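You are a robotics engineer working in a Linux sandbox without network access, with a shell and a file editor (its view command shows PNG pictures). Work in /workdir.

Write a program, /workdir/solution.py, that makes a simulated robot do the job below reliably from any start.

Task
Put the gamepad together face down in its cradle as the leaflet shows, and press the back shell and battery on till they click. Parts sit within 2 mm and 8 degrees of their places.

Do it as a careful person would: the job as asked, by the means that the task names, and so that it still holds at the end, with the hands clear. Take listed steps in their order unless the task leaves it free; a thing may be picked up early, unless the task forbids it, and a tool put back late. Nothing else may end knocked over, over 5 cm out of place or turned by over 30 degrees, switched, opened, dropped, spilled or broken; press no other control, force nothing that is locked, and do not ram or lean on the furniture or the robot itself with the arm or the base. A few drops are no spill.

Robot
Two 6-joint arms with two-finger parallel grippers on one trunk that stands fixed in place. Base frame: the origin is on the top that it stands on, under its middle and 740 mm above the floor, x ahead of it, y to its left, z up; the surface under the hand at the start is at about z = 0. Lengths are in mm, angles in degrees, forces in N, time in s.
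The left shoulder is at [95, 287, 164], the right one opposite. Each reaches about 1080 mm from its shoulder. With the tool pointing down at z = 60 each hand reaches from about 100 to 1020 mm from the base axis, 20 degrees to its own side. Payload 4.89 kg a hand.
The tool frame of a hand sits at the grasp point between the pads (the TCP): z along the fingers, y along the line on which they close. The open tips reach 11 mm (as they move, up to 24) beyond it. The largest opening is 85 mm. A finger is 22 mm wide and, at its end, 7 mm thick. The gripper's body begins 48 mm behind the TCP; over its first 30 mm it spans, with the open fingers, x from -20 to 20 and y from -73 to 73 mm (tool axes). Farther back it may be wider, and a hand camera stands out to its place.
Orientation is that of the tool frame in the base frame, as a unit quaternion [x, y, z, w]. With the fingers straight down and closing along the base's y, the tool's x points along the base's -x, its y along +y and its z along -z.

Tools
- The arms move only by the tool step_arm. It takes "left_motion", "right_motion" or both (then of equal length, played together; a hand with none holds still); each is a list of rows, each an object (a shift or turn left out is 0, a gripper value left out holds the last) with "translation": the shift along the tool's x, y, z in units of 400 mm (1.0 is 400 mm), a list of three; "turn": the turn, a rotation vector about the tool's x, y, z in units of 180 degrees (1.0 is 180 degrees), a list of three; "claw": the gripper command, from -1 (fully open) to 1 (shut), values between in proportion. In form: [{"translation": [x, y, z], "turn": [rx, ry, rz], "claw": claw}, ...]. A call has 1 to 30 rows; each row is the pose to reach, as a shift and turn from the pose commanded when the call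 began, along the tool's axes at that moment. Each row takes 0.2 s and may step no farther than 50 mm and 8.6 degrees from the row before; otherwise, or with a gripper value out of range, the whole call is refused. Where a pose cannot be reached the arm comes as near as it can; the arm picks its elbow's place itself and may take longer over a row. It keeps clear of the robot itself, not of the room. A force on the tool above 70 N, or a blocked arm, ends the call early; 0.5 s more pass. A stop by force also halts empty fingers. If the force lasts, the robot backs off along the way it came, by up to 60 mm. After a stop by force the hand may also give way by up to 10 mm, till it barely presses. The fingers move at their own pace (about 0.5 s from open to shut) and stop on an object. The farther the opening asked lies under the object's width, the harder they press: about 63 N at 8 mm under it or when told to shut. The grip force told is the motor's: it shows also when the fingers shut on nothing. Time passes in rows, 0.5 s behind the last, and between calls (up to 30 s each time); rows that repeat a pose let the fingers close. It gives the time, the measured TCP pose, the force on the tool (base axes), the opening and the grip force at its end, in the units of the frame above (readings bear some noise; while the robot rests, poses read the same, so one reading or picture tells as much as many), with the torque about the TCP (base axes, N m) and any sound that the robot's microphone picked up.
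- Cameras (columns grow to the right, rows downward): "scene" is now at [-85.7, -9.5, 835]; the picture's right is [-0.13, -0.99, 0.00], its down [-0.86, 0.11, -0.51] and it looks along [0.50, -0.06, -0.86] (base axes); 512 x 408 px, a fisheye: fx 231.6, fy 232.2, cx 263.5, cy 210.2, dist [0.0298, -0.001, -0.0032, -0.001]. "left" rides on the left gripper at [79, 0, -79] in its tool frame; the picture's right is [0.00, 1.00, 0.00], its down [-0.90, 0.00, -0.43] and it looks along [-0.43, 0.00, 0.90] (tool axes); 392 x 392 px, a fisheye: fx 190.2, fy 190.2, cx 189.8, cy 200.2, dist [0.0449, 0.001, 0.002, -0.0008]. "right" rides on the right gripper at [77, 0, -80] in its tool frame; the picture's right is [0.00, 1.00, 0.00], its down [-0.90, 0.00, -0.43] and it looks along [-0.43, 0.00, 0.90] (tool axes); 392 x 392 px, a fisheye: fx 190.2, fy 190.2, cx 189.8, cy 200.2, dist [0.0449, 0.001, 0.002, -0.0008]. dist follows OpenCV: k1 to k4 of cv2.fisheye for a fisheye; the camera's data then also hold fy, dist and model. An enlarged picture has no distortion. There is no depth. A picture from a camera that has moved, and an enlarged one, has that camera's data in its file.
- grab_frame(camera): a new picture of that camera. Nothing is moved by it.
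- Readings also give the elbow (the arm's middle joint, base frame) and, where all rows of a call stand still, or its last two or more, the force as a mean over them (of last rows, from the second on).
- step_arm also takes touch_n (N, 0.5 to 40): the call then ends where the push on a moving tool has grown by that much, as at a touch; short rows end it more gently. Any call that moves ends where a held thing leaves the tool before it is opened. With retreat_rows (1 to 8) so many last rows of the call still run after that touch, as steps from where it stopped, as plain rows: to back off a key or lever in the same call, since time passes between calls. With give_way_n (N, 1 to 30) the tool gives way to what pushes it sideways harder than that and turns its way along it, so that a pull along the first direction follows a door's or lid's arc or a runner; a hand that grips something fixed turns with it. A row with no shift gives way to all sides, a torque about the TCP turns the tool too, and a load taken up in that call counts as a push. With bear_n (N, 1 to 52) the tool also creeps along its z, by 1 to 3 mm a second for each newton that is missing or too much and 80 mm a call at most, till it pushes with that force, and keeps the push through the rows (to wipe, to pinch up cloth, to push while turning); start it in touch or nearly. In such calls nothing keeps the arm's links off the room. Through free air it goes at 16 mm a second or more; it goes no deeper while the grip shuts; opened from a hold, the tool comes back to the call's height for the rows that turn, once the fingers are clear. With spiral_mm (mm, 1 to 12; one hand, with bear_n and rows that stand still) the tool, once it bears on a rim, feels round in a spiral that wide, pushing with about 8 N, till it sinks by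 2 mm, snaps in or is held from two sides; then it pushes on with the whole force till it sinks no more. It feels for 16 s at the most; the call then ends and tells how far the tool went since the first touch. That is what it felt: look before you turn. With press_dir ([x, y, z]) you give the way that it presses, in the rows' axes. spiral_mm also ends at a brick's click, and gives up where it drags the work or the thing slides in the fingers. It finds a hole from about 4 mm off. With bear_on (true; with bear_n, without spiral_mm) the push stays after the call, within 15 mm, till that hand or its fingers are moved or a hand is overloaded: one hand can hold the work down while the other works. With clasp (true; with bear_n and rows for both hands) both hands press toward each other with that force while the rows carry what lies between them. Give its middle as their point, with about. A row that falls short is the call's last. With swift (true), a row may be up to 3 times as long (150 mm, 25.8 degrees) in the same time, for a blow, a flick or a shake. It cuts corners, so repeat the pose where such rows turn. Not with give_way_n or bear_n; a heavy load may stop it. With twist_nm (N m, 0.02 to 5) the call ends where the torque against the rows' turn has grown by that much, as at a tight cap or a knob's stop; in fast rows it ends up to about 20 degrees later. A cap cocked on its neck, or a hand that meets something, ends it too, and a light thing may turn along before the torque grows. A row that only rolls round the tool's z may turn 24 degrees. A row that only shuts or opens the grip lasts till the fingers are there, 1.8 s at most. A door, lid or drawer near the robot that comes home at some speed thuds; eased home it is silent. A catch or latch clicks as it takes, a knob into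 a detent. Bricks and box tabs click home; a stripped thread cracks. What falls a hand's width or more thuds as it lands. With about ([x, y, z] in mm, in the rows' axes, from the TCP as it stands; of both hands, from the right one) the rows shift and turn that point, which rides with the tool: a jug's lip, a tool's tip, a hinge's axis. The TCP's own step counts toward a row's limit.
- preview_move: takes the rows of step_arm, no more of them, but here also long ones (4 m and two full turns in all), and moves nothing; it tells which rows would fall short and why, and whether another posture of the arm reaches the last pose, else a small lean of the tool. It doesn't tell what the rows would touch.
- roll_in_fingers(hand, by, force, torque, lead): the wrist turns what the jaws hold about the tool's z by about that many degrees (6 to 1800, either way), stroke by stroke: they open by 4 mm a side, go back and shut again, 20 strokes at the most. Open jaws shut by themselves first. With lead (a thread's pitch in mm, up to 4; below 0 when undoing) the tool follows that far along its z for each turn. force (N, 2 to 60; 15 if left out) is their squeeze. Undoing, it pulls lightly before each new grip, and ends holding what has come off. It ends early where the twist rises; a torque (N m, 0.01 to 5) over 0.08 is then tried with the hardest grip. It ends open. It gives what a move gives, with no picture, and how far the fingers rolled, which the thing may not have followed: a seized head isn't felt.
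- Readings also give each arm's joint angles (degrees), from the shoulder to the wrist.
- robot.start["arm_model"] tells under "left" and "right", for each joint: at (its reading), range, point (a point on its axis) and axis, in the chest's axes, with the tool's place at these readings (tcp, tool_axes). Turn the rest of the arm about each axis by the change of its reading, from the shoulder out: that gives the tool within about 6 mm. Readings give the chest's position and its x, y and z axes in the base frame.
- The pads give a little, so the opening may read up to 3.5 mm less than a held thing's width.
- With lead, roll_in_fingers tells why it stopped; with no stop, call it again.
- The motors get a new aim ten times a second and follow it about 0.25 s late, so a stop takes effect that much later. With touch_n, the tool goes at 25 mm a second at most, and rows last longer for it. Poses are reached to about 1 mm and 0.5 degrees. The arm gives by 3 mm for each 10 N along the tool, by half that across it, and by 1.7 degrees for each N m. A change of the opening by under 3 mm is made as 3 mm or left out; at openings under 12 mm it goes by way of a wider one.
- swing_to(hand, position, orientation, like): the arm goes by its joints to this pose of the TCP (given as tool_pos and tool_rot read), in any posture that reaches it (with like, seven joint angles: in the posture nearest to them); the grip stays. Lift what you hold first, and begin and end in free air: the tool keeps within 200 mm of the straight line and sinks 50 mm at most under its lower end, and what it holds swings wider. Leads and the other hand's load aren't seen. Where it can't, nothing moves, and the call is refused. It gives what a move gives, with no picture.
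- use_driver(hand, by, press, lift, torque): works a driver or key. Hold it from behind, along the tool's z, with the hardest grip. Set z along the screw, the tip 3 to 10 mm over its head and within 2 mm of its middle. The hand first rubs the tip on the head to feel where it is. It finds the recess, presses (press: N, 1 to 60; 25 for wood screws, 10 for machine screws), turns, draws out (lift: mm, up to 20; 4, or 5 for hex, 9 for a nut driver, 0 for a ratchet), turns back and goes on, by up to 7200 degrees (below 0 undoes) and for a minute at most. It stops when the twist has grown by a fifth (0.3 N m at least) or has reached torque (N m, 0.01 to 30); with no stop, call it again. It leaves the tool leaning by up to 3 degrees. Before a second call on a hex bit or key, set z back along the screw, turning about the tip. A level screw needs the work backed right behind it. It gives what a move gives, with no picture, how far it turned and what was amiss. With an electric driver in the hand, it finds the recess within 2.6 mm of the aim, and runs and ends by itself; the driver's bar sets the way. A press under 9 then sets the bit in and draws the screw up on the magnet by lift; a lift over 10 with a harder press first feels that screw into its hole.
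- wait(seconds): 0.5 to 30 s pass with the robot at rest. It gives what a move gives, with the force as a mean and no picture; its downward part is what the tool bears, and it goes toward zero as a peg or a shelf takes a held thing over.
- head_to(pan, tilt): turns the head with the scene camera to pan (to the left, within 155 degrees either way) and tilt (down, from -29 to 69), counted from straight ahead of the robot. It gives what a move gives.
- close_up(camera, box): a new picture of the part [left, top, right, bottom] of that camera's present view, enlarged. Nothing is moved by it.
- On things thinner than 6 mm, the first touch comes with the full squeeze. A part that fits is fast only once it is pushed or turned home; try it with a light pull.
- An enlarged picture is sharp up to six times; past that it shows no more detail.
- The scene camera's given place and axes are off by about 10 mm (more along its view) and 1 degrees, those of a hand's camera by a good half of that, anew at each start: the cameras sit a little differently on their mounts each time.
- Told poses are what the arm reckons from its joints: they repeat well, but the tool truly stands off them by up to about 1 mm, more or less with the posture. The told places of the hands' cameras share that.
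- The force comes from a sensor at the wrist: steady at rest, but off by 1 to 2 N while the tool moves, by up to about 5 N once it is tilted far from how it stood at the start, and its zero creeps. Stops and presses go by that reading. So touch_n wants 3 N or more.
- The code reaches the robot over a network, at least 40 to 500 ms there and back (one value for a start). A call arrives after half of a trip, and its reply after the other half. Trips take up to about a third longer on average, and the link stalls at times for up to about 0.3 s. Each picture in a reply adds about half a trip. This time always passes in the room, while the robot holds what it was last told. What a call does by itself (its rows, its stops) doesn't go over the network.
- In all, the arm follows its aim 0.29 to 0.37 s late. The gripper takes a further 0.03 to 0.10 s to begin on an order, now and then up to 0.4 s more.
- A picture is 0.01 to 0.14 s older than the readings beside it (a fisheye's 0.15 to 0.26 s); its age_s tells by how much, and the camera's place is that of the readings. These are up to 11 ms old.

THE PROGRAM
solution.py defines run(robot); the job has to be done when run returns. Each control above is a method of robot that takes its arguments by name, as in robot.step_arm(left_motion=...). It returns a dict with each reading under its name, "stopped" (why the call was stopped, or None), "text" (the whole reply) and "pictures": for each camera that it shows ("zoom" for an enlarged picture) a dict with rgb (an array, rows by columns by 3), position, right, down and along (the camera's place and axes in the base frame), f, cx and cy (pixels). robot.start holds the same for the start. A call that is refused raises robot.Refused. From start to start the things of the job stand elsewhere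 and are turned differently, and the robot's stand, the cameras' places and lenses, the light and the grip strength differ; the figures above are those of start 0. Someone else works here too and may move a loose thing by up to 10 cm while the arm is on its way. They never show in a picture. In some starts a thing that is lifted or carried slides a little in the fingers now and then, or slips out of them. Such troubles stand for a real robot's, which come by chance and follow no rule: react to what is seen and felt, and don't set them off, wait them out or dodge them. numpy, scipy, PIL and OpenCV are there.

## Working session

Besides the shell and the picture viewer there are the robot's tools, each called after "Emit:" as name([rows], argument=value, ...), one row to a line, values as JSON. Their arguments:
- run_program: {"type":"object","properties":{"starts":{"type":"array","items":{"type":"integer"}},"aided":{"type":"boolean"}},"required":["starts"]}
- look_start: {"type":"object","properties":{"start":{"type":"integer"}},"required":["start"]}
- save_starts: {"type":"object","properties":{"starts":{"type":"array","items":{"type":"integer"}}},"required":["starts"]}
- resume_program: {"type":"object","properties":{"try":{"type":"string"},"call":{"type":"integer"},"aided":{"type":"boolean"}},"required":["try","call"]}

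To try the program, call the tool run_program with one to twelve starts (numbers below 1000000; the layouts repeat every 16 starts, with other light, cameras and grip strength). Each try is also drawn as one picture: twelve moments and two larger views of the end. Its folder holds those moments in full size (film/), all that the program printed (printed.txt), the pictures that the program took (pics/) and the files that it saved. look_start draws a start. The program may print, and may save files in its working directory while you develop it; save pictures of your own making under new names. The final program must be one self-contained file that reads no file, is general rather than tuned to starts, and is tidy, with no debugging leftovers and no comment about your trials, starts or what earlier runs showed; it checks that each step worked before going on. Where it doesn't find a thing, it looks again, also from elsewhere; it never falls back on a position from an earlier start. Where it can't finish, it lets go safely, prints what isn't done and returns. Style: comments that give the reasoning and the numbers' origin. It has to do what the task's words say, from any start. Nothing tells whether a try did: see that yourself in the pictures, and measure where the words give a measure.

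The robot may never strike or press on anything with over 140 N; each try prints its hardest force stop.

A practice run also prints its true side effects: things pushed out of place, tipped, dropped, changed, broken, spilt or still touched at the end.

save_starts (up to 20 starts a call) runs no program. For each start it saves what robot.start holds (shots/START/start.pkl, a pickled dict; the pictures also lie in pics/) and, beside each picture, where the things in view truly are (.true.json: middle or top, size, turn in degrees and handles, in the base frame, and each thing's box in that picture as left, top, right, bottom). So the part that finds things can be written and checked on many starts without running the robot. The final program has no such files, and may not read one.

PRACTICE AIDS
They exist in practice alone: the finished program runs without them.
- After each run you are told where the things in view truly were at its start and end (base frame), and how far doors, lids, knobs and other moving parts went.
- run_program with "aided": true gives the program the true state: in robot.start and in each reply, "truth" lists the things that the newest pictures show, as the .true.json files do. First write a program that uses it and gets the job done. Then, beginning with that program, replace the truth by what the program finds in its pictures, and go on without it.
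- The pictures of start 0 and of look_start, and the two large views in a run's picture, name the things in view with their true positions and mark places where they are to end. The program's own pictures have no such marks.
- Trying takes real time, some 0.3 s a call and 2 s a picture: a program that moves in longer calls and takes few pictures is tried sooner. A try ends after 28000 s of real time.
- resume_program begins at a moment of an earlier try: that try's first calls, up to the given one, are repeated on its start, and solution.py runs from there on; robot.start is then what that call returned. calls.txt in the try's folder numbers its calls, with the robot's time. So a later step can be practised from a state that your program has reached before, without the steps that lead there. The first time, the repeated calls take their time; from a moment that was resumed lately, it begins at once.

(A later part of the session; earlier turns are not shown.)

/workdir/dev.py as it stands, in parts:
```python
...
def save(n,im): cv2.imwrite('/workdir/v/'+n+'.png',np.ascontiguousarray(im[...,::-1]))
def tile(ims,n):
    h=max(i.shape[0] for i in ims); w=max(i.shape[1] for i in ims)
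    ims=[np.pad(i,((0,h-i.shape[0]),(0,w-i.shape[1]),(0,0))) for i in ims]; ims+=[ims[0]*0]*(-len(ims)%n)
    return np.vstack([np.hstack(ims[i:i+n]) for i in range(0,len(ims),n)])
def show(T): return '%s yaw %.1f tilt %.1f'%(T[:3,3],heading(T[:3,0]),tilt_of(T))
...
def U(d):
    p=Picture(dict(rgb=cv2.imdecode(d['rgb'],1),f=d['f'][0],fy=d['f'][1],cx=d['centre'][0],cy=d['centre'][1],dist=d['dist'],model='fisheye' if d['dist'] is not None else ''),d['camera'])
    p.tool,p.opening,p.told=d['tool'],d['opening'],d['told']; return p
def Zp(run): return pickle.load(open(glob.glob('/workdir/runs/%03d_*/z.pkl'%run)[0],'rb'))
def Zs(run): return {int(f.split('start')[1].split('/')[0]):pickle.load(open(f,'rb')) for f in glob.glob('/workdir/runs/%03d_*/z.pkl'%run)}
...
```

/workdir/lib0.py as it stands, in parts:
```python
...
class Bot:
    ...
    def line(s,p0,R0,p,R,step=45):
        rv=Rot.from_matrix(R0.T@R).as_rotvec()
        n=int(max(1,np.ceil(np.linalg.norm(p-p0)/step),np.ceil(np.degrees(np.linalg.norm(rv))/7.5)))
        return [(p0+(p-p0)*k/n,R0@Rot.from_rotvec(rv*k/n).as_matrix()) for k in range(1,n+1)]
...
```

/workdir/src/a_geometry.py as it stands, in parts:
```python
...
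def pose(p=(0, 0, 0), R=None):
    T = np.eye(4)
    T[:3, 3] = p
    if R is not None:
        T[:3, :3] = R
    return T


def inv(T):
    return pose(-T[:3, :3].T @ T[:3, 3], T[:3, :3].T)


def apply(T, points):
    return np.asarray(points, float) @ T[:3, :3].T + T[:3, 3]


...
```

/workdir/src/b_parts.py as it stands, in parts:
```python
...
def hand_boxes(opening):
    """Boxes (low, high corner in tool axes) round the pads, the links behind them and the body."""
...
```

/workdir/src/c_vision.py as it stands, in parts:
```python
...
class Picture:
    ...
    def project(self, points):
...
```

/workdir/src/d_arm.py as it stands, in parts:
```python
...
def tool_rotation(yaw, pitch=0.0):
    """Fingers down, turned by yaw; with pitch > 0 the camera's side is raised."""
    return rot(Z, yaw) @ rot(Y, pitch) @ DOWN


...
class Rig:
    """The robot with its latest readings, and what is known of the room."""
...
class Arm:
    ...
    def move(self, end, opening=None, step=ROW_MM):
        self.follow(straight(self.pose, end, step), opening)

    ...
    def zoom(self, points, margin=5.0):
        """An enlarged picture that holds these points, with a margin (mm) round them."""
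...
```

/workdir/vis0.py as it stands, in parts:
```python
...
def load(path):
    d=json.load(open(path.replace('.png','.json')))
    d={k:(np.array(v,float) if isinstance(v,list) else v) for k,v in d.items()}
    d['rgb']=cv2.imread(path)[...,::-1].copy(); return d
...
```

```bash
cd /workdir && cat src/d_arm.py src/e_bench.py
```

```text
# ---------------------------------------------------------------------------
# The arms
# ---------------------------------------------------------------------------

DOWN = np.diag([-1.0, 1.0, -1.0])    # fingers down, closing along y, camera on the robot's side
ROW_MM, ROW_DEG = 40.0, 7.5          # under step_arm's limits of 50 mm and 8.6 degrees a row
HOVER_Z = 85.0                       # TCP height that keeps the finger tips over all that lies on the table
TRAVEL_Z = 110.0                     # TCP height that clears everything on the table but the leaflet
CAMERA_AT = np.array([77.0, 0.0, -80.0])     # a hand camera's nominal place in tool axes,
CAMERA_LEAN = 25.5                           # and its lean toward the fingers


class Failed(Exception):
    """A step that could not be done."""


class Lost(Failed):
    """The part is no longer between the fingers."""


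def tool_rotation(yaw, pitch=0.0):
    """Fingers down, turned by yaw; with pitch > 0 the camera's side is raised."""
    return rot(Z, yaw) @ rot(Y, pitch) @ DOWN


def yaw_and_lean(R):
    """Splits a tool rotation into a turn about the vertical and the lean that remains."""
    lean = turn_onto(-Z, R[:, 2])
    yaw = heading((lean.T @ R @ DOWN)[:, 0])
    return yaw, rotvec(rot(Z, -yaw) @ R @ DOWN)


def straight(start, end, step=ROW_MM):
    """Poses on the straight way to end, at most one row apart."""
    turn = rotvec(end[:3, :3] @ start[:3, :3].T)
    shift = end[:3, 3] - start[:3, 3]
    count = int(np.ceil(max(np.linalg.norm(shift) / step, np.linalg.norm(turn) / ROW_DEG, 1)))
    return [pose(start[:3, 3] + shift * k / count, rot(turn * k / count) @ start[:3, :3])
            for k in range(1, count + 1)]


class Chain:
    """An arm's kinematics, from the joint axes that the robot tells."""

    def __init__(self, model, chest):
        turning = [k for k, axis in enumerate(model['axis']) if np.any(axis)]
        self.turning = turning
        self.zero = np.array(model['at'], float)[turning]
        self.limits = np.array(model['range'], float)[turning]
        self.points = apply(chest, model['point'])[turning]
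        self.axes = unit(np.array(model['axis'])[turning] @ chest[:3, :3].T)
        axes = Rotation.from_matrix(np.array(model['tool_axes']).T).as_matrix()
        self.tool = chest @ pose(model['tcp'], axes)
        self.base = self.points[0] * [1, 1, 0]

    def forward(self, joints):
        """The tool's pose, and each joint's point and axis."""
        T, points, axes = np.eye(4), np.empty((6, 3)), np.empty((6, 3))
        for k in range(6):
            points[k], axes[k] = apply(T, self.points[k]), T[:3, :3] @ self.axes[k]
            R = cv2.Rodrigues(self.axes[k] * np.radians(joints[k] - self.zero[k]))[0]
            T = T @ pose(self.points[k] - R @ self.points[k], R)
        return T @ self.tool, points, axes

    def solve(self, target, joints):
        """The joints, near the given ones, that reach the target, with their points; else None."""
        for _ in range(12):
            T, points, axes = self.forward(joints)
            turn = cv2.Rodrigues(target[:3, :3] @ T[:3, :3].T)[0].ravel()
            error = np.r_[target[:3, 3] - T[:3, 3], 200 * turn]
            if np.abs(error).max() < 1.0:
                inside = (joints > self.limits[:, 0] + 2) & (joints < self.limits[:, 1] - 2)
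                return (joints, points) if inside.all() else None
            jacobian = np.vstack([np.cross(axes, T[:3, 3] - points).T, 200 * axes.T])
            step = np.degrees(np.linalg.solve(jacobian.T @ jacobian + np.eye(6), jacobian.T @ error))
            joints = joints + step * min(1.0, 25 / np.abs(step).max())
        return None


class Rig:
    """The robot with its latest readings, and what is known of the room."""

    def __init__(self, robot):
        self.robot = robot
        self.reading = robot.start
        self.wall_y = -540.0      # until the cradle is found: a wall may stand this near the right arm's foot
        self.left, self.right = Arm(self, 'left'), Arm(self, 'right')

    def call(self, tool, **arguments):
        reply = getattr(self.robot, tool)(**arguments)
        if 'left_tool_pos' in reply:
            self.reading = reply
        return reply


class Arm:
    def __init__(self, rig, side):
        self.rig, self.side = rig, side
        start = rig.robot.start
        chest = pose(start['chest position'], np.array(start['chest axes'], float).T)
        self.chain = Chain(start['arm_model'][side], chest)
        self.lens = start['pictures'][side]
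        self.mount = pose(CAMERA_AT, rot(Y, -CAMERA_LEAN) @ rot(Z, 90))
        self.told_offsets = []
        self.correction = np.eye(4)
        self.calibrated = False

    def read(self, name):
        return self.rig.reading[self.side + '_' + name]

    @property
    def pose(self):
        return pose(self.read('tool_pos'), Rotation.from_quat(self.read('tool_rot')).as_matrix())

    @property
    def joints(self):
        return np.array(self.read('joint angles'), float)[self.chain.turning]

    @property
    def opening(self):
        return float(self.read('grip_width'))

    # Planning

    def trace(self, poses, joints=None):
        """The joints at the end of these poses; None if one is out of reach or too near the room."""
        joints = self.joints if joints is None else joints
        for T in poses:
            solved = self.chain.solve(T, joints)
            if solved is None or not self.clear_of_room(T, solved[1]):
                return None
            joints = solved[0]
        return joints

    def can_stand(self, T):
        """Whether some posture like the present one reaches T, clear of the room."""
        yaw, lean = yaw_and_lean(T[:3, :3])
        here = self.pose
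        swing = wrap(heading(T[:3, 3] - self.chain.base) - heading(here[:3, 3] - self.chain.base))
        guess = self.joints + np.r_[swing, 0, 0, 0, 0, swing - yaw + yaw_and_lean(here[:3, :3])[0]]
        guess[5] = wrap(guess[5])
        return self.trace([T], guess) is not None

    def clear_of_room(self, T, points):
        # The joints' housings are 60 mm in radius; 25 mm more are kept free.
        links = np.vstack([points[2:], points[2] + points[1] - points[0]])
        hand = apply(T, [[0, 0, 0], [0, 60, -60], [0, -60, -60], CAMERA_AT, [0, 0, -160]])
        if links[:, 1].min() < self.rig.wall_y + 85 or hand[:, 1].min() < self.rig.wall_y + 50:
            return False
        # The leaflet leans back from x = 480 on the table to x = 650 at its top, 265 mm up.
        for spots, radius in ((hand, 25), (points[3:], 70)):
            if ((spots[:, 2] < 265 + radius) & (spots[:, 0] > 480 + 0.64 * spots[:, 2] - radius)).any():
                return False
        return True

    def sweep(self, start, end, whole_turns):
        """Poses on an arc round the arm's foot, so that the hand never cuts close to it."""
        a, b = start[:3, 3] - self.chain.base, end[:3, 3] - self.chain.base
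        (yaw_a, lean_a), (yaw_b, lean_b) = yaw_and_lean(start[:3, :3]), yaw_and_lean(end[:3, :3])
        first = np.r_[np.hypot(*a[:2]), heading(a), a[2], yaw_a, lean_a]
        change = np.r_[np.hypot(*b[:2]), heading(b), b[2], yaw_b, lean_b] - first
        change[3] = wrap(change[3]) + 360 * whole_turns
        way = np.linalg.norm([change[0], np.radians(change[1]) * (first[0] + max(change[0], 0)), change[2]])
        count = int(np.ceil(max(way / ROW_MM, np.linalg.norm(change[3:]) / ROW_DEG, 1)))
        steps = first + np.arange(1, count + 1)[:, None] / count * change
        return [pose(self.chain.base + rot(Z, s[1]) @ [s[0], 0, s[2]], rot(Z, s[3]) @ rot(s[4:]) @ DOWN)
                for s in steps]

    def routes(self, start, end, height):
        """Ways from start to end: up, over and down, with the hand turning either way round."""
        for lift in (0, 70, 160):
            over_start, over_end = (shifted(T, Z * max(0, height + lift - T[2, 3])) for T in (start, end))
            for whole_turns in (0, 1, -1):
                middle = self.sweep(over_start, over_end, whole_turns)
                yield straight(start, over_start)[:-1] + [over_start] + middle + straight(over_end, end)

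    def plan(self, end, then=(), opening=None, height=TRAVEL_Z):
        """A way to end that the arm can go, and from which it can go on through the poses of then."""
        onward = [T for a, b in zip([end, *then], then) for T in straight(a, b)]
        previews = 0
        for route in self.routes(self.pose, end, height):
            if self.trace(route + onward) is not None:
                if self.self_clear(route + onward, opening):
                    return route
                previews += 1
                if previews == 2:
                    break
        return None

    def self_clear(self, poses, opening=None):
        """Asks the robot whether it would meet itself or its stand on the way."""
        stride = int(np.ceil(len(poses) / 30))
        reply = self.rig.call('preview_move', **{self.side + '_motion': self.rows(poses[::-stride][::-1], opening)})
        return 'fall short' not in reply['text']

    # Moving

    def rows(self, poses, opening=None):
        back = inv(self.pose)
        rows = [{'translation': ((back @ T)[:3, 3] / 400).tolist(), 'turn': (rotvec((back @ T)[:3, :3]) / 180).tolist()}
                for T in poses]
        if opening is not None:
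            for row in rows:
                row['claw'] = float(np.clip(1 - opening / 42.5, -1, 1))
        return rows

    def play(self, poses, opening=None, **options):
        """Goes through the poses; gives the reason if the robot stopped early."""
        while poses:
            # A call holds 30 rows, and a row's turn is counted from the call's start.
            count = 20 if len(poses) > 24 else len(poses)
            reply = self.rig.call('step_arm', **{self.side + '_motion': self.rows(poses[:count], opening)}, **options)
            if reply['stopped']:
                return reply['stopped']
            poses = poses[count:]
        return None

    def follow(self, poses, opening=None):
        """Goes through the poses in free air, and comes to rest so that a picture is of that place."""
        stopped = self.play(poses + poses[-1:] * 2, opening)
        if stopped:
            raise (Lost if 'left the' in stopped else Failed)(stopped)
        if np.linalg.norm(self.pose[:3, 3] - poses[-1][:3, 3]) > 8:
            raise Failed('the %s arm fell short of its aim' % self.side)

    def move(self, end, opening=None, step=ROW_MM):
        self.follow(straight(self.pose, end, step), opening)

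    def travel(self, end, opening=None, height=TRAVEL_Z):
        route = self.plan(end, opening=opening, height=height)
        if route is None:
            raise Failed('no way for the %s arm' % self.side)
        self.follow(route, opening)

    # The hand's camera

    def told_camera(self, data):
        axes = Rotation.from_matrix(np.stack([data['right'], data['down'], data['along']], 1)).as_matrix()
        return pose(data['position'], axes)

    def picture(self, data):
        """The picture with its camera's true pose.

        The told camera pose is finer than the told tool pose, but stands off it by a fixed shift.
        """
        told = self.told_camera(data)
        self.told_offsets.append(told[:3, 3] - apply(self.pose, CAMERA_AT))
        told = shifted(told, -np.mean(self.told_offsets, 0))
        picture = Picture(data, told @ self.correction)
        picture.told = told
        picture.tool, picture.opening = told @ inv(self.mount), self.opening
        return picture

    def grab(self):
        return self.picture(self.rig.call('grab_frame', camera=self.side)['pictures'][self.side])

    def zoom(self, points, margin=5.0):
        """An enlarged picture that holds these points, with a margin (mm) round them."""
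        wide = Picture(self.lens, self.pose @ self.mount @ self.correction)
        points = np.atleast_2d(points)
        pixels = wide.project(points)
        size = np.array(wide.rgb.shape[1::-1])
        # Past six times an enlarged picture shows no more detail.
        half = np.ptp(pixels, axis=0).max() / 2 + margin * wide.f[0] / np.linalg.norm(points.mean(0) - wide.eye)
        half = np.clip(half, size.min() / 12, size.min() / 2 - 1)
        centre = np.clip((pixels.min(0) + pixels.max(0)) / 2, half, size - half)
        box = [int(round(v)) for v in (*(centre - half), *(centre + half))]
        return self.picture(self.rig.call('close_up', camera=self.side, box=box)['pictures']['zoom'])

    def viewpoints(self, target, eye, yaws=None):
        """Tool poses with the camera at eye and the target well in view, those with the least turning first."""
        present = yaw_and_lean(self.pose[:3, :3])[0]
        found = []
        for yaw in (present + np.arange(-150, 181, 30) if yaws is None else yaws):
            for pitch in (0, 15, -15, 30, 45):
                R = tool_rotation(yaw, pitch)
                view = Picture(self.lens, pose(eye - R @ CAMERA_AT, R) @ self.mount)
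                view.tool, view.opening = view.camera @ inv(self.mount), self.opening
                off_axis = angle_between(target - eye, view.camera[:3, 2])
                ring = target + np.c_[circle(0, 0, 22)[::4], np.zeros(9)]
                if off_axis < 38 and view.tool[2, 3] > HOVER_Z and not view.behind_hand(ring).any():
                    found.append((abs(wrap(yaw - present)) + abs(pitch) + off_axis ** 2 / 30, view.tool))
        return [T for _, T in sorted(found, key=lambda pair: pair[0])]

    def look_from(self, target, eye, yaws=None):
        """Takes the camera to eye, facing the target. Tells whether the arm could get there."""
        tried = 0
        for T in self.viewpoints(target, eye, yaws):
            if self.can_stand(T):
                route = self.plan(T, height=HOVER_Z)
                if route:
                    self.follow(route)
                    return True
                tried += 1
                if tried == 4:
                    break
        return False

    def park(self):
        """Swings the arm round its foot to behind the robot, where its elbow and shoulder are out of the way."""
        outward = 1 if self.side == 'left' else -1
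        place = self.chain.base + rot(Z, 140 * outward) @ [400, 0, 400]
        self.travel(pose(place, tool_rotation(140 * outward)), height=400)


# ---------------------------------------------------------------------------
# The bench: the cradle, the cameras' true places, and where the parts lie
# ---------------------------------------------------------------------------

BOARD_TOP = 10.0
CRADLE = cradle()


def spot_cradle(picture):
    """A rough pose of the cradle: the blue frame of its size that the picture shows in front of the leaflet."""
    low, cell = np.array([100.0, -450.0]), 2.0
    image, shown = from_above(picture, low, (480, 450), BOARD_TOP + 15, cell)
    r, g, b = np.moveaxis(image.astype(float) + 10, -1, 0)
    blue = cv2.morphologyEx((shown & (b > 1.3 * r) & (b > 1.1 * g)).astype(np.uint8), cv2.MORPH_CLOSE, np.ones((3, 3)))
    for contour in cv2.findContours(blue, cv2.RETR_EXTERNAL, cv2.CHAIN_APPROX_NONE)[0]:
        corners = cv2.boxPoints(cv2.minAreaRect(contour))[:, ::-1] * cell + low
        short, long = sorted([corners[1] - corners[0], corners[2] - corners[1]], key=np.linalg.norm)
        if 80 < np.linalg.norm(short) < 125 and 150 < np.linalg.norm(long) < 205:
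            return flat(*corners.mean(0), BOARD_TOP, wrap(heading(long) + 90, 180))
    return None


def find_cradle(rig):
    arm = rig.right
    for y in (0, -130, 130):
        arm.travel(pose((380, y, 260), tool_rotation(0, 10)), 85, height=260)
        T = spot_cradle(arm.grab())
        if T is not None:
            picture = arm.zoom(apply(T, CRADLE.corners), 30)
            guesses = [T @ flat(0, 0, 0, turn + side) for turn in (-6, -3, 0, 3, 6) for side in (0, 180)]
            return search_pose([picture], CRADLE, guesses, grid_of(20, 2, (-16, -8, 0, 8, 16)), 3.0)[0].T
    raise Failed('the cradle is not to be seen')


def calibrate(arm, T):
    """Learns the hand camera's true place from views of the cradle, whose pose it gives."""
    middle = apply(T, CRADLE.middle)
    pictures, correction = [], np.eye(4)
    for yaw, azimuth, tilt in ((0, 180, 25), (0, 0, 15), (-60, 60, 25), (60, 270, 30), (120, 250, 20), (180, 0, 30), (180, 120, 15)):
        if not arm.look_from(middle, middle + 215 * bearing(azimuth, tilt), [yaw]):
            continue
        picture = arm.zoom(apply(T, CRADLE.corners), 10)
        # Seen from each place by itself, the cradle gives the camera's place there.
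        picture.camera = picture.told @ correction
        seen = search_pose([picture], CRADLE, [T], grid_of(14, 1.5, (-12, -6, 0, 6, 12)), 2.0)[0]
        seen = fit_pose([picture], CRADLE, seen.T)
        if seen.support > 0.22:
            pictures.append((picture, inv(seen.T) @ picture.camera))
            correction, T = reconcile(pictures, T)
    if len(pictures) < 4:
        raise Failed('the %s camera could not be calibrated' % arm.side)
    arm.correction, T = fit_camera([picture for picture, _ in pictures], CRADLE, T, correction)
    arm.calibrated = True
    arm.debug = pictures
    return T


def reconcile(pictures, T):
    """The camera's correction and the cradle's pose that best agree with where each view put the camera."""
    def misses(x):
        correction, place = pose(x[:3], rot(x[3:6])), flat(*x[6:])
        offs = [apply(picture.told @ correction @ inv(seen), CRADLE.corners[:8]) - apply(place, CRADLE.corners[:8])
                for picture, seen in pictures]
        # The mounts are told to be some 6 mm and 0.6 degrees off.
        return np.r_[np.ravel(offs), x[:3] / 6, x[3:6] / 0.6, (x[8] - BOARD_TOP) / 3]

    x = least_squares(misses, np.r_[np.zeros(6), T[:3, 3], heading(T[:3, 0])]).x
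    return pose(x[:3], rot(x[3:6])), flat(*x[6:])
```

```bash
cd /workdir && cat dev.py && cat t_collect.py && cat t5.py && cat build.sh && cat t_look.py && ls runs && ls v | head -100
```

```text
import pickle,glob,time
import numpy as np
np.set_printoptions(precision=2,suppress=True,linewidth=170)
for f in sorted(glob.glob('/workdir/src/[a-y]_*.py')): exec(compile(open(f).read(),f,'exec'))
def P(d):
    p=Picture(d,pose(d['position'],np.stack([d['right'],d['down'],d['along']],1)))
    if 'tool' in d: p.tool=pose(*d['tool']); p.opening=d.get('w',85)
    return p
def draw(p,items,s=2,g=1.0,crop=None,others=()):
    im=cv2.resize((255*(p.rgb/255.)**(1/g)).astype(np.uint8),None,fx=s,fy=s,interpolation=cv2.INTER_CUBIC)
    for solid,T in items:
        e=Edges(p,solid,T,others)
        if not len(e): continue
        for q,o in zip(p.project(apply(T,e.points)),e.outline):
            cv2.circle(im,tuple(np.round(((q+.5)*s-.5)*8).astype(int)),8,(255,0,0) if o else (0,128,255),-1,cv2.LINE_AA,3)
    if crop: c=int(crop*s); im=im[c:-c,c:-c]
    return im[::-1,::-1]
def save(n,im): cv2.imwrite('/workdir/v/'+n+'.png',np.ascontiguousarray(im[...,::-1]))
def tile(ims,n):
    h=max(i.shape[0] for i in ims); w=max(i.shape[1] for i in ims)
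    ims=[np.pad(i,((0,h-i.shape[0]),(0,w-i.shape[1]),(0,0))) for i in ims]; ims+=[ims[0]*0]*(-len(ims)%n)
    return np.vstack([np.hstack(ims[i:i+n]) for i in range(0,len(ims),n)])
def show(T): return '%s yaw %.1f tilt %.1f'%(T[:3,3],heading(T[:3,0]),tilt_of(T))
def dims(pics,solid,Ts,reaches=(1.5,1,.6,.4),groups=None,minn=12):
    """per edge group: shift (dx,dy,dz) and growth"""
    import copy
    if not isinstance(Ts,list): Ts=[Ts]*len(pics)
    for g in np.unique(solid.group):
        if g%3==2 or (groups and g not in groups): continue
        V=[(Edges(p,solid,T,keep=solid.group==g),T) for p,T in zip(pics,Ts)]; V=[(v,T) for v,T in V if len(v)>2]
        if sum(len(v) for v,_ in V)<minn: continue
        x=np.zeros(4)
        def setp(x):
            for v,T in V: v.points=solid.points[v.index]+x[:3]+x[3]*solid.face_a[v.index]
        def mis(x): setp(x); return np.concatenate([v.misses(T) for v,T in V])
        for r in reaches:
            setp(x)
            for v,T in V: v.match(T,r)
            h=mis(x); J=np.array([mis(x+.01*e)-h for e in np.eye(4)]).T/.01; w=np.concatenate([v.weights for v,_ in V])
            x=x+robust_step(h,J,w,r,0.05)
        h=mis(x); q=solid.points[solid.group==g]
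        sup=(w*np.exp(-(h/.2)**2)).mean()
        if sup>.15 and abs(x).max()>.17: print(' %s c%.0f,%.0f z%.1f s%.0fx%.0f -> %.1f %.1f %.1f g%.2f s%.1f'%('T' if g%3==0 else 'B',*((q.max(0)+q.min(0))/2)[:2],q[0,2],*np.ptp(q,axis=0)[:2],*x,sup))
def U(d):
    p=Picture(dict(rgb=cv2.imdecode(d['rgb'],1),f=d['f'][0],fy=d['f'][1],cx=d['centre'][0],cy=d['centre'][1],dist=d['dist'],model='fisheye' if d['dist'] is not None else ''),d['camera'])
    p.tool,p.opening,p.told=d['tool'],d['opening'],d['told']; return p
def Zp(run): return pickle.load(open(glob.glob('/workdir/runs/%03d_*/z.pkl'%run)[0],'rb'))
def Zs(run): return {int(f.split('start')[1].split('/')[0]):pickle.load(open(f,'rb')) for f in glob.glob('/workdir/runs/%03d_*/z.pkl'%run)}
def white_of(v):
    px=np.vstack([U(d).rgb.reshape(-1,3) for d in v['survey'][:3]]).astype(float)
    px=px[(px.max(1)<250)&(px.min(1)>.6*px.max(1))]; b=px.sum(1); return np.median(px[b>np.percentile(b,60)],0)
def UW(ds,w):
    o=[U(d) for d in ds]
    for p in o: p.white=w
    return o
def kind_of(n):
    for k in [*BUTTONS.values()]:
        if n.split()[0]==k.name.split()[0]: return k
    for w,k in (('strip',STRIP),('cross',CROSS),('motor',MOTOR),('shoulder',KEY),('contact',PAD),('circuit',CIRCUIT),('face',FACE),('back',BACK),('battery',BATTERY)):
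        if w in n: return k

import pickle, time
def pk(p):
    return dict(rgb=cv2.imencode('.png',p.rgb)[1],camera=p.camera,f=p.f,centre=p.centre,dist=p.dist,tool=p.tool,opening=p.opening,told=getattr(p,'told',None))
def run(robot):
    rig=Rig(robot); arm=rig.right; out={'truth':[]}
    call=rig.call
    def logged(tool,**a):
        r=call(tool,**a)
        for t in r.get('truth') or []:
            if not any(u['name']==t['name'] and np.linalg.norm(np.subtract(u['centre'],t['centre']))<8 for u in out['truth']): out['truth'].append(t)
        return r
    rig.call=logged
    try:
        rig.left.park()
        T=find_cradle(rig); print('rough',T[:3,3].round(1))
        rig.wall_y=T[1,3]-630
        T=calibrate(arm,T); out['cradle']=T; out['cal']=[pk(p) for p,_ in arm.debug]; out['correction']=arm.correction
        print('cradle',T[:3,3].round(2),round(heading(T[:3,0]),2),'corr',arm.correction[:3,3].round(1),rotvec(arm.correction[:3,:3]).round(2),len(arm.debug))
        ky=T[1,3]
        out['survey']=[]
        for x,y,az,tilt in [(340,-200,90,20),(340,20,180,20),(340,240,200,20),(100,240,-40,30),(100,20,0,30),(100,-180,20,25)]:
            c=np.array([x,ky+y,5.])
            if arm.look_from(c,c+340*bearing(az,tilt)):
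                out['survey'].append(pk(arm.zoom(c+np.array([[-125,-125,0],[125,125,0],[125,-125,0],[-125,125,0]]),5)))
            else: print('no survey view',x,y)
        out['close']=[]
        for t in list(out['truth']):
            if not any(w in t['name'] for w in ('button','key','motor')): continue
            c=np.array(t['centre'],float); ps=[]
            a0=heading(np.array([300,ky-50])-c[:2])
            for az in (a0-80,a0,a0+80):
                for tilt in (32,15):
                    if arm.look_from(c,c+195*bearing(az,tilt)):
                        ps.append(pk(arm.zoom(c,32))); break
            if len(ps)<3: print(t['name'],c,len(ps),'views')
            out['close'].append((t,ps))
        lf=[t for t in out['truth'] if 'leaflet' in t['name']]
        ly=lf[0]['centre'][1] if lf else ky
        c=np.array([630,ly-50,215.])
        arm.travel(pose((330,ky,300),tool_rotation(0,0)),height=300)
        arm.move(pose((450,ly-50,340),tool_rotation(0,-25)))
        out['leaflet']=[pk(arm.zoom([c],85))]
    finally:
        print([(t['name'].replace('gamepad ','')[:9],*map(int,t['centre'][:2]),t.get('tilt')) for t in out['truth'] if t.get('tilt')],len(out.get('close',[])),rig.reading['t'])
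        pickle.dump(out,open('z.pkl','wb'))
from dev import *
import sys,collections
z=Zs(9); z[3]=Zp(8)
rng=np.random.default_rng(0)
BOARD=Solid([(rectangle(-130,130,-300,300),0,10)],6,2.0)
ks=sorted(z)[int(sys.argv[1])::2]
for k in ks:
    v=z[k]; w=white_of(v); others=[(BOARD,v['cradle']@flat(65,0,-10))]; s=''
    t0=time.time()
    for t,ps in v['close']:
        kind=kind_of(t['name']); pics=UW(ps,w); c=np.array(t['centre'],float)
        f=recognise(pics,kind,c+rng.uniform(-6,6,3),12,(0,10),others)
        tl=tilt_of(kind.upright(f.T)); e=np.linalg.norm(apply(f.T,kind.solid.middle)-c)
        bad=e>2 or abs(tl-t['tilt'])>4
        s+=' %s %.2f/%.2f/%.2f%s;'%(kind.name[:3],f.support,f.inside,f.score,' BAD e%.1f t%.0f/%d'%(e,tl,t['tilt']) if bad else '')
    print(k,'%.0fs'%(time.time()-t0),s,flush=True)
#!/bin/bash
# build.sh [test file]: src parts + test run() -> solution.py ; without argument uses src/z_run.py
cd /workdir
if [ -n "$1" ]; then cat src/[a-y]_*.py "$@" > solution.py; else cat src/[a-z]_*.py > solution.py; fi
python3 -m py_compile solution.py

import pickle, time
def pk(p):
    return dict(rgb=cv2.imencode('.png',p.rgb)[1],camera=p.camera,f=p.f,centre=p.centre,dist=p.dist,tool=p.tool,opening=p.opening,told=getattr(p,'told',None))
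def run(robot):
    rig=Rig(robot); arm=rig.right; out={'p':[]}
    try:
        rig.left.park()
        T=find_cradle(rig); rig.wall_y=T[1,3]-630
        T=calibrate(arm,T); out['cradle']=T
        for c,azs in (([216,168,15],(82,262,172,352)),([275,256,16],(61,151)),([431,-19,17],(155,245))):
            c=np.array(c,float)
            for az in azs:
                R=tool_rotation(az+180,-25); eye=c+135*bearing(az,62)
                try:
                    arm.travel(pose(eye-R@CAMERA_AT+Z*15,R),85)
                    out['p'].append(pk(arm.zoom(c,22 if c[0]<400 else 35)))
                except Failed as e: print(az,e)
        arm.travel(pose((300,100,200),tool_rotation(90,0)),20,height=200)
        rig.left.travel(pose((380,380,330),tool_rotation(-90,-45)),height=400)
        out['hand']=arm.pose
        for yaw in (180,90):
            arm.travel(pose((380,60,200),tool_rotation(yaw,0)),20,height=200)
            p=rig.left.zoom(apply(arm.pose,[[20,0,-80]]),130); out.setdefault('h',[]).append((pk(p),arm.pose))
    finally: pickle.dump(out,open('z.pkl','wb'))
002_start2
003_start2
004_start2
005_start2
006_start2
007_start2
008_start3
009_start0
009_start1
009_start11
009_start12
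009_start15
009_start4
009_start5
009_start6
010_start4
011_start0
a.png
all.png
b.png
```

View /workdir/start0/pics/000_scene.png

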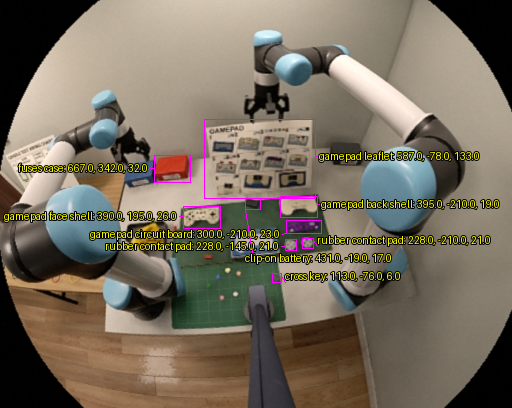

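```bash
cd /workdir && cat > t7.py <<'EOF'
from dev import *
z=Zs(9); z[3]=Zp(8)
for k in (0,6):
    v=z[k]
    save('s%d'%k,tile([U(d).rgb[::-1,::-1] for d in v['survey']],3))
    print(k,show(v['cradle']))
    for t in v['truth']: print('  ',t['name'],t['centre'],t['size'],t.get('turn'),t.get('tilt'))
print(z[0]['truth'][0])
EOF
python3 t7.py
```

```text
0 [254.56 -10.1   10.72] yaw 0.1 tilt 0.0
   gamepad face shell [390.0, 195.0, 26.0] [152.0, 78.0, 20.0] None 0
   cross key [113.0, -76.0, 6.0] [29.0, 29.0, 13.0] None 0
   orange gamepad button [143.0, 59.0, 6.0] [14.0, 14.0, 13.0] None 0
   blue gamepad button [137.0, 135.0, 6.0] [14.0, 14.0, 13.0] None 0
   menu key strip [275.0, 256.0, 16.0] [32.0, 12.0, 12.0] None 0
   shoulder key [216.0, 168.0, 15.0] [36.0, 12.0, 10.0] None 0
   shoulder key [350.0, 310.0, 6.0] [36.0, 12.0, 10.0] None 90
   small vibration motor [258.0, 160.0, 19.0] [15.0, 15.0, 18.0] None 0
   small vibration motor [159.0, 98.0, 9.0] [15.0, 15.0, 18.0] None 0
   rubber contact pad [228.0, -145.0, 21.0] [41.0, 41.0, 5.0] None 0
   rubber contact pad [228.0, -210.0, 21.0] [41.0, 41.0, 5.0] None 0
   gamepad circuit board [300.0, -210.0, 23.0] [132.0, 40.0, 5.0] None 0
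   gamepad back shell [395.0, -210.0, 19.0] [152.0, 78.0, 18.0] None 0
   clip-on battery [431.0, -19.0, 17.0] [56.0, 32.0, 14.0] None 0
   gamepad leaflet [587.0, -78.0, 133.0] [420.0, 193.0, 265.0] None 0
   fuses case [667.0, 342.0, 32.0] [154.0, 104.0, 64.0] None 0
   gamepad kit board [320.0, -10.0, 10.0] [600.0, 260.0, 20.0] None 0
   gamepad cradle [255.0, -10.0, 20.0] [180.0, 104.0, 19.0] None 0
   green gamepad button [108.0, 172.0, 6.0] [14.0, 14.0, 13.0] None 0
   pink gamepad button [60.0, 126.0, 6.0] [14.0, 14.0, 13.0] None 0
   white gamepad button [68.0, 77.0, 6.0] [14.0, 14.0, 13.0] None 0
6 [ 254.88 -110.1    10.29] yaw 0.1 tilt 0.0
   gamepad face shell [432.0, 109.0, 23.0] [152.0, 78.0, 20.0] None 10
   cross key [58.0, -110.0, 6.0] [29.0, 29.0, 13.0] None 0
   orange gamepad button [190.0, 228.0, 6.0] [14.0, 14.0, 13.0] None 180
   green gamepad button [352.0, 116.0, 16.0] [14.0, 14.0, 13.0] None 0
   pink gamepad button [218.0, 128.0, 16.0] [14.0, 14.0, 13.0] None 0
   white gamepad button [338.0, 184.0, 16.0] [14.0, 14.0, 13.0] None 0
   menu key strip [295.0, 138.0, 16.0] [32.0, 12.0, 12.0] None 0
   shoulder key [277.0, 205.0, 5.0] [36.0, 12.0, 10.0] None 0
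   small vibration motor [169.0, 153.0, 9.0] [15.0, 15.0, 18.0] None 0
   small vibration motor [264.0, 154.0, 19.0] [15.0, 15.0, 18.0] None 0
   rubber contact pad [228.0, -245.0, 21.0] [41.0, 41.0, 5.0] None 0
   rubber contact pad [228.0, -310.0, 21.0] [41.0, 41.0, 5.0] None 0
   gamepad circuit board [300.0, -310.0, 23.0] [132.0, 40.0, 5.0] None 0
   gamepad back shell [395.0, -310.0, 19.0] [152.0, 78.0, 18.0] None 0
   clip-on battery [442.0, -85.0, 17.0] [56.0, 32.0, 14.0] None 0
   fuses case [667.0, 242.0, 32.0] [154.0, 104.0, 64.0] None 0
   gamepad leaflet [608.0, -88.0, 133.0] [420.0, 193.0, 265.0] None 0
   gamepad kit board [320.0, -110.0, 10.0] [600.0, 260.0, 20.0] None 0
   blue gamepad button [115.0, 51.0, 6.0] [14.0, 14.0, 13.0] None 0
   shoulder key [56.0, 96.0, 5.0] [36.0, 12.0, 10.0] None 0
{'name': 'gamepad face shell', 'centre': [390.0, 195.0, 26.0], 'size': [152.0, 78.0, 20.0], 'yaw': -90.0, 'tilt': 0, 'foot_top_z': [16.0, 36.0]}
```

View /workdir/v/s0.png

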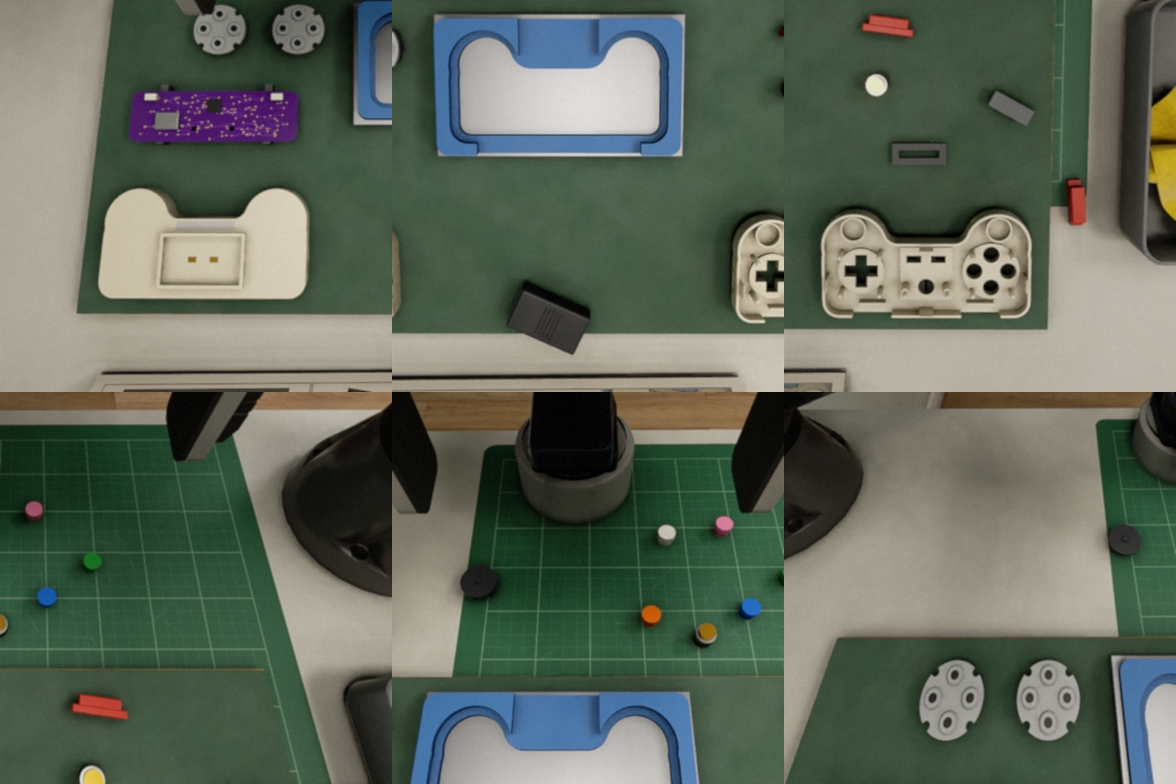

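```bash
cd /workdir && ls runs/011_start0 runs/011_start0/pics | head -40; cat runs/011_start0/printed.txt; cat > t8.py <<'EOF'
from dev import *
import json
d=json.load(open('start0/pics/000_right.json')); print(d)
EOF
python3 t8.py; ls runs/00[2-7]*/pics | head -80
```

```text
runs/011_start0:
calls.txt
film
film.png
pics
printed.txt
solution.py
z.pkl

runs/011_start0/pics:
000_left.json
000_left.png
000_right.json
000_right.png
000_scene.json
000_scene.png
007_right.json
007_right.png
008_zoom.json
008_zoom.png
012_zoom.json
012_zoom.png
015_zoom.json
015_zoom.png
019_zoom.json
019_zoom.png
023_zoom.json
023_zoom.png
026_zoom.json
026_zoom.png
030_zoom.json
030_zoom.png
033_zoom.json
033_zoom.png
039_zoom.json
039_zoom.png
042_zoom.json
042_zoom.png
047_zoom.json
047_zoom.png
82 no way for the right arm
61 no way for the right arm
151 no way for the right arm
155 no way for the right arm
Traceback (most recent call last):
  File "solution.py", line 951, in run
    rig.left.travel(pose((380,380,330),tool_rotation(-90,-45)),height=400)
    ~~~~~~~~~~~~~~~^^^^^^^^^^^^^^^^^^^^^^^^^^^^^^^^^^^^^^^^^^^^^^^^^^^^^^^
  File "solution.py", line 785, in travel
    raise Failed('no way for the %s arm' % self.side)
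<run_path>.Failed: no way for the left arm
{'position': [478.1, -89.3, 425.2], 'right': [-0.0013, 1.0, -0.0009], 'down': [0.9031, 0.0016, 0.4294], 'along': [0.4294, -0.0003, -0.9031], 'f': 190.2, 'cx': 189.8, 'cy': 200.2, 'fy': 190.2, 'dist': [0.0449, 0.001, 0.002, -0.0008], 'model': 'fisheye', 'age_s': 0.243}
runs/002_start2/pics:
000_left.json
000_left.png
000_right.json
000_right.png
000_scene.json
000_scene.png
002_scene.json
002_scene.png
003_zoom.json
003_zoom.png

runs/003_start2/pics:
000_left.json
000_left.png
000_right.json
000_right.png
000_scene.json
000_scene.png
003_right.json
003_right.png
004_zoom.json
004_zoom.png
005_zoom.json
005_zoom.png
006_zoom.json
006_zoom.png
007_zoom.json
007_zoom.png
008_zoom.json
008_zoom.png
009_zoom.json
009_zoom.png
010_zoom.json
010_zoom.png

runs/004_start2/pics:
000_left.json
000_left.png
000_right.json
000_right.png
000_scene.json
000_scene.png
003_right.json
003_right.png
004_zoom.json
004_zoom.png
005_zoom.json
005_zoom.png
006_zoom.json
006_zoom.png
007_zoom.json
007_zoom.png
008_zoom.json
008_zoom.png
009_zoom.json
009_zoom.png
010_zoom.json
010_zoom.png
011_zoom.json
011_zoom.png
012_zoom.json
012_zoom.png
013_zoom.json
013_zoom.png
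014_zoom.json
014_zoom.png
015_zoom.json
015_zoom.png

runs/005_start2/pics:
000_left.json
000_left.png
000_right.json
000_right.png
000_scene.json
000_scene.png
003_right.json
003_right.png
004_zoom.json
```

```bash
cd /workdir && cat > t_hand.py <<'EOF'

import pickle, time
def pk(p):
    return dict(rgb=cv2.imencode('.png',p.rgb)[1],camera=p.camera,f=p.f,centre=p.centre,dist=p.dist,tool=p.tool,opening=p.opening,told=getattr(p,'told',None))
def run(robot):
    rig=Rig(robot); arm=rig.right; out={'h':[]}
    try:
        rig.left.move(pose((400,380,300),tool_rotation(-90,-55)))
        for yaw,w in ((0,20),(90,20),(90,45),(90,85)):
            arm.move(pose((400,130,270),tool_rotation(yaw,0)),w)
            for c,m in (((20,0,-70),120),((0,0,-10),55)):
                p=rig.left.zoom(apply(arm.pose,[c]),m); out['h'].append((pk(p),arm.pose,arm.opening))
    finally: pickle.dump(out,open('z.pkl','wb'))
EOF
./build.sh t_hand.py
```

```text
(no output)
```

Emit:
run_program(starts=[2])

```text
start 2: the program ran to its end; ended at 13 s after 13 calls; force stops 0; side effects: none; picture: runs/012_start2/film.png
truly, at the start (base frame, mm): gamepad face shell middle [401.0, 214.0, 26.0], turned -80.0 degrees; green gamepad button middle [177.0, 200.0, 6.0], turned 86.0 degrees; pink gamepad button middle [240.0, 262.0, 16.0], turned -132.0 degrees; blue gamepad button middle [138.0, 31.0, 6.0], turned -74.0 degrees; white gamepad button middle [122.0, 306.0, 7.0], turned 137.0 degrees; menu key strip middle [101.0, 209.0, 6.0], turned 1.0 degrees; shoulder key middle [161.0, 134.0, 5.0], turned -176.0 degrees; shoulder key middle [242.0, 193.0, 15.0], turned 42.0 degrees; small vibration motor middle [283.0, 307.0, 8.0], turned 4.0 degrees; small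 vibration motor middle [300.0, 154.0, 19.0], turned -108.0 degrees; rubber contact pad middle [228.0, -145.0, 21.0], turned -90.0 degrees; rubber contact pad middle [228.0, -210.0, 21.0], turned -90.0 degrees; gamepad circuit board middle [300.0, -210.0, 23.0], turned -90.0 degrees; gamepad back shell middle [395.0, -210.0, 19.0], turned -90.0 degrees; clip-on battery middle [436.0, -56.0, 17.0], turned 85.0 degrees; gamepad leaflet middle [613.0, -20.0, 133.0], turned -88.0 degrees
truly, at the end (base frame, mm): gamepad face shell middle [401.0, 214.0, 26.0], turned -80.0 degrees; cross key middle [87.0, -21.0, 6.0], turned 145.0 degrees; orange gamepad button middle [46.0, 171.0, 6.0], turned 105.0 degrees; green gamepad button middle [177.0, 200.0, 6.0], turned 86.0 degrees; pink gamepad button middle [240.0, 262.0, 16.0], turned -132.0 degrees; blue gamepad button middle [138.0, 31.0, 6.0], turned -74.0 degrees; white gamepad button middle [122.0, 306.0, 7.0], turned 137.0 degrees; menu key strip middle [101.0, 209.0, 6.0], turned 1.0 degrees; shoulder key middle [161.0, 134.0, 5.0], turned -176.0 degrees; shoulder key middle [242.0, 193.0, 15.0], turned 42.0 degrees; small vibration motor middle [283.0, 307.0, 8.0], turned 4.0 degrees; small vibration motor middle [300.0, 154.0, 19.0], turned -108.0 degrees; rubber contact pad middle [228.0, -145.0, 21.0], turned -90.0 degrees; rubber contact pad middle [228.0, -210.0, 21.0], turned -90.0 degrees; gamepad circuit board middle [300.0, -210.0, 23.0], turned -90.0 degrees; gamepad back shell middle [395.0, -210.0, 19.0], turned -90.0 degrees
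```

```bash
cd /workdir && cat > t8.py <<'EOF'
from dev import *
v=Zp(12); ims=[]
for d,T,w in v['h']:
    p=U(d); im=cv2.resize((255*(p.rgb/255.)**(1/1.6)).astype(np.uint8),None,fx=1.2,fy=1.2,interpolation=cv2.INTER_CUBIC)
    for lo,hi in hand_boxes(w)+[(np.array([55,-22,-110]),np.array([100,22,-68]))]:
        c=np.array([[x,y,z] for x in (lo[0],hi[0]) for y in (lo[1],hi[1]) for z in (lo[2],hi[2])]); q=(p.project(apply(T,c))+.5)*1.2-.5
        for a in range(8):
            for b in (1,2,4):
                if not a&b: cv2.line(im,tuple(q[a].round().astype(int)),tuple(q[a|b].round().astype(int)),(255,0,0),1)
    ims.append(im[::-1,::-1]); print(w,apply(inv(T),p.eye))
save('a',tile(ims[:4],2)); save('b',tile(ims[4:],2))
EOF
python3 t8.py
```

```text
19.7 [  0.32 359.29 -11.63]
19.7 [  0.32 359.29 -11.63]
19.7 [-359.37    0.33  -11.53]
19.7 [-359.35    0.33  -11.53]
44.8 [-359.41    1.59  -12.54]
44.8 [-359.4     1.59  -12.54]
84.8 [-359.09    1.55  -16.19]
84.8 [-359.09    1.55  -16.19]
```

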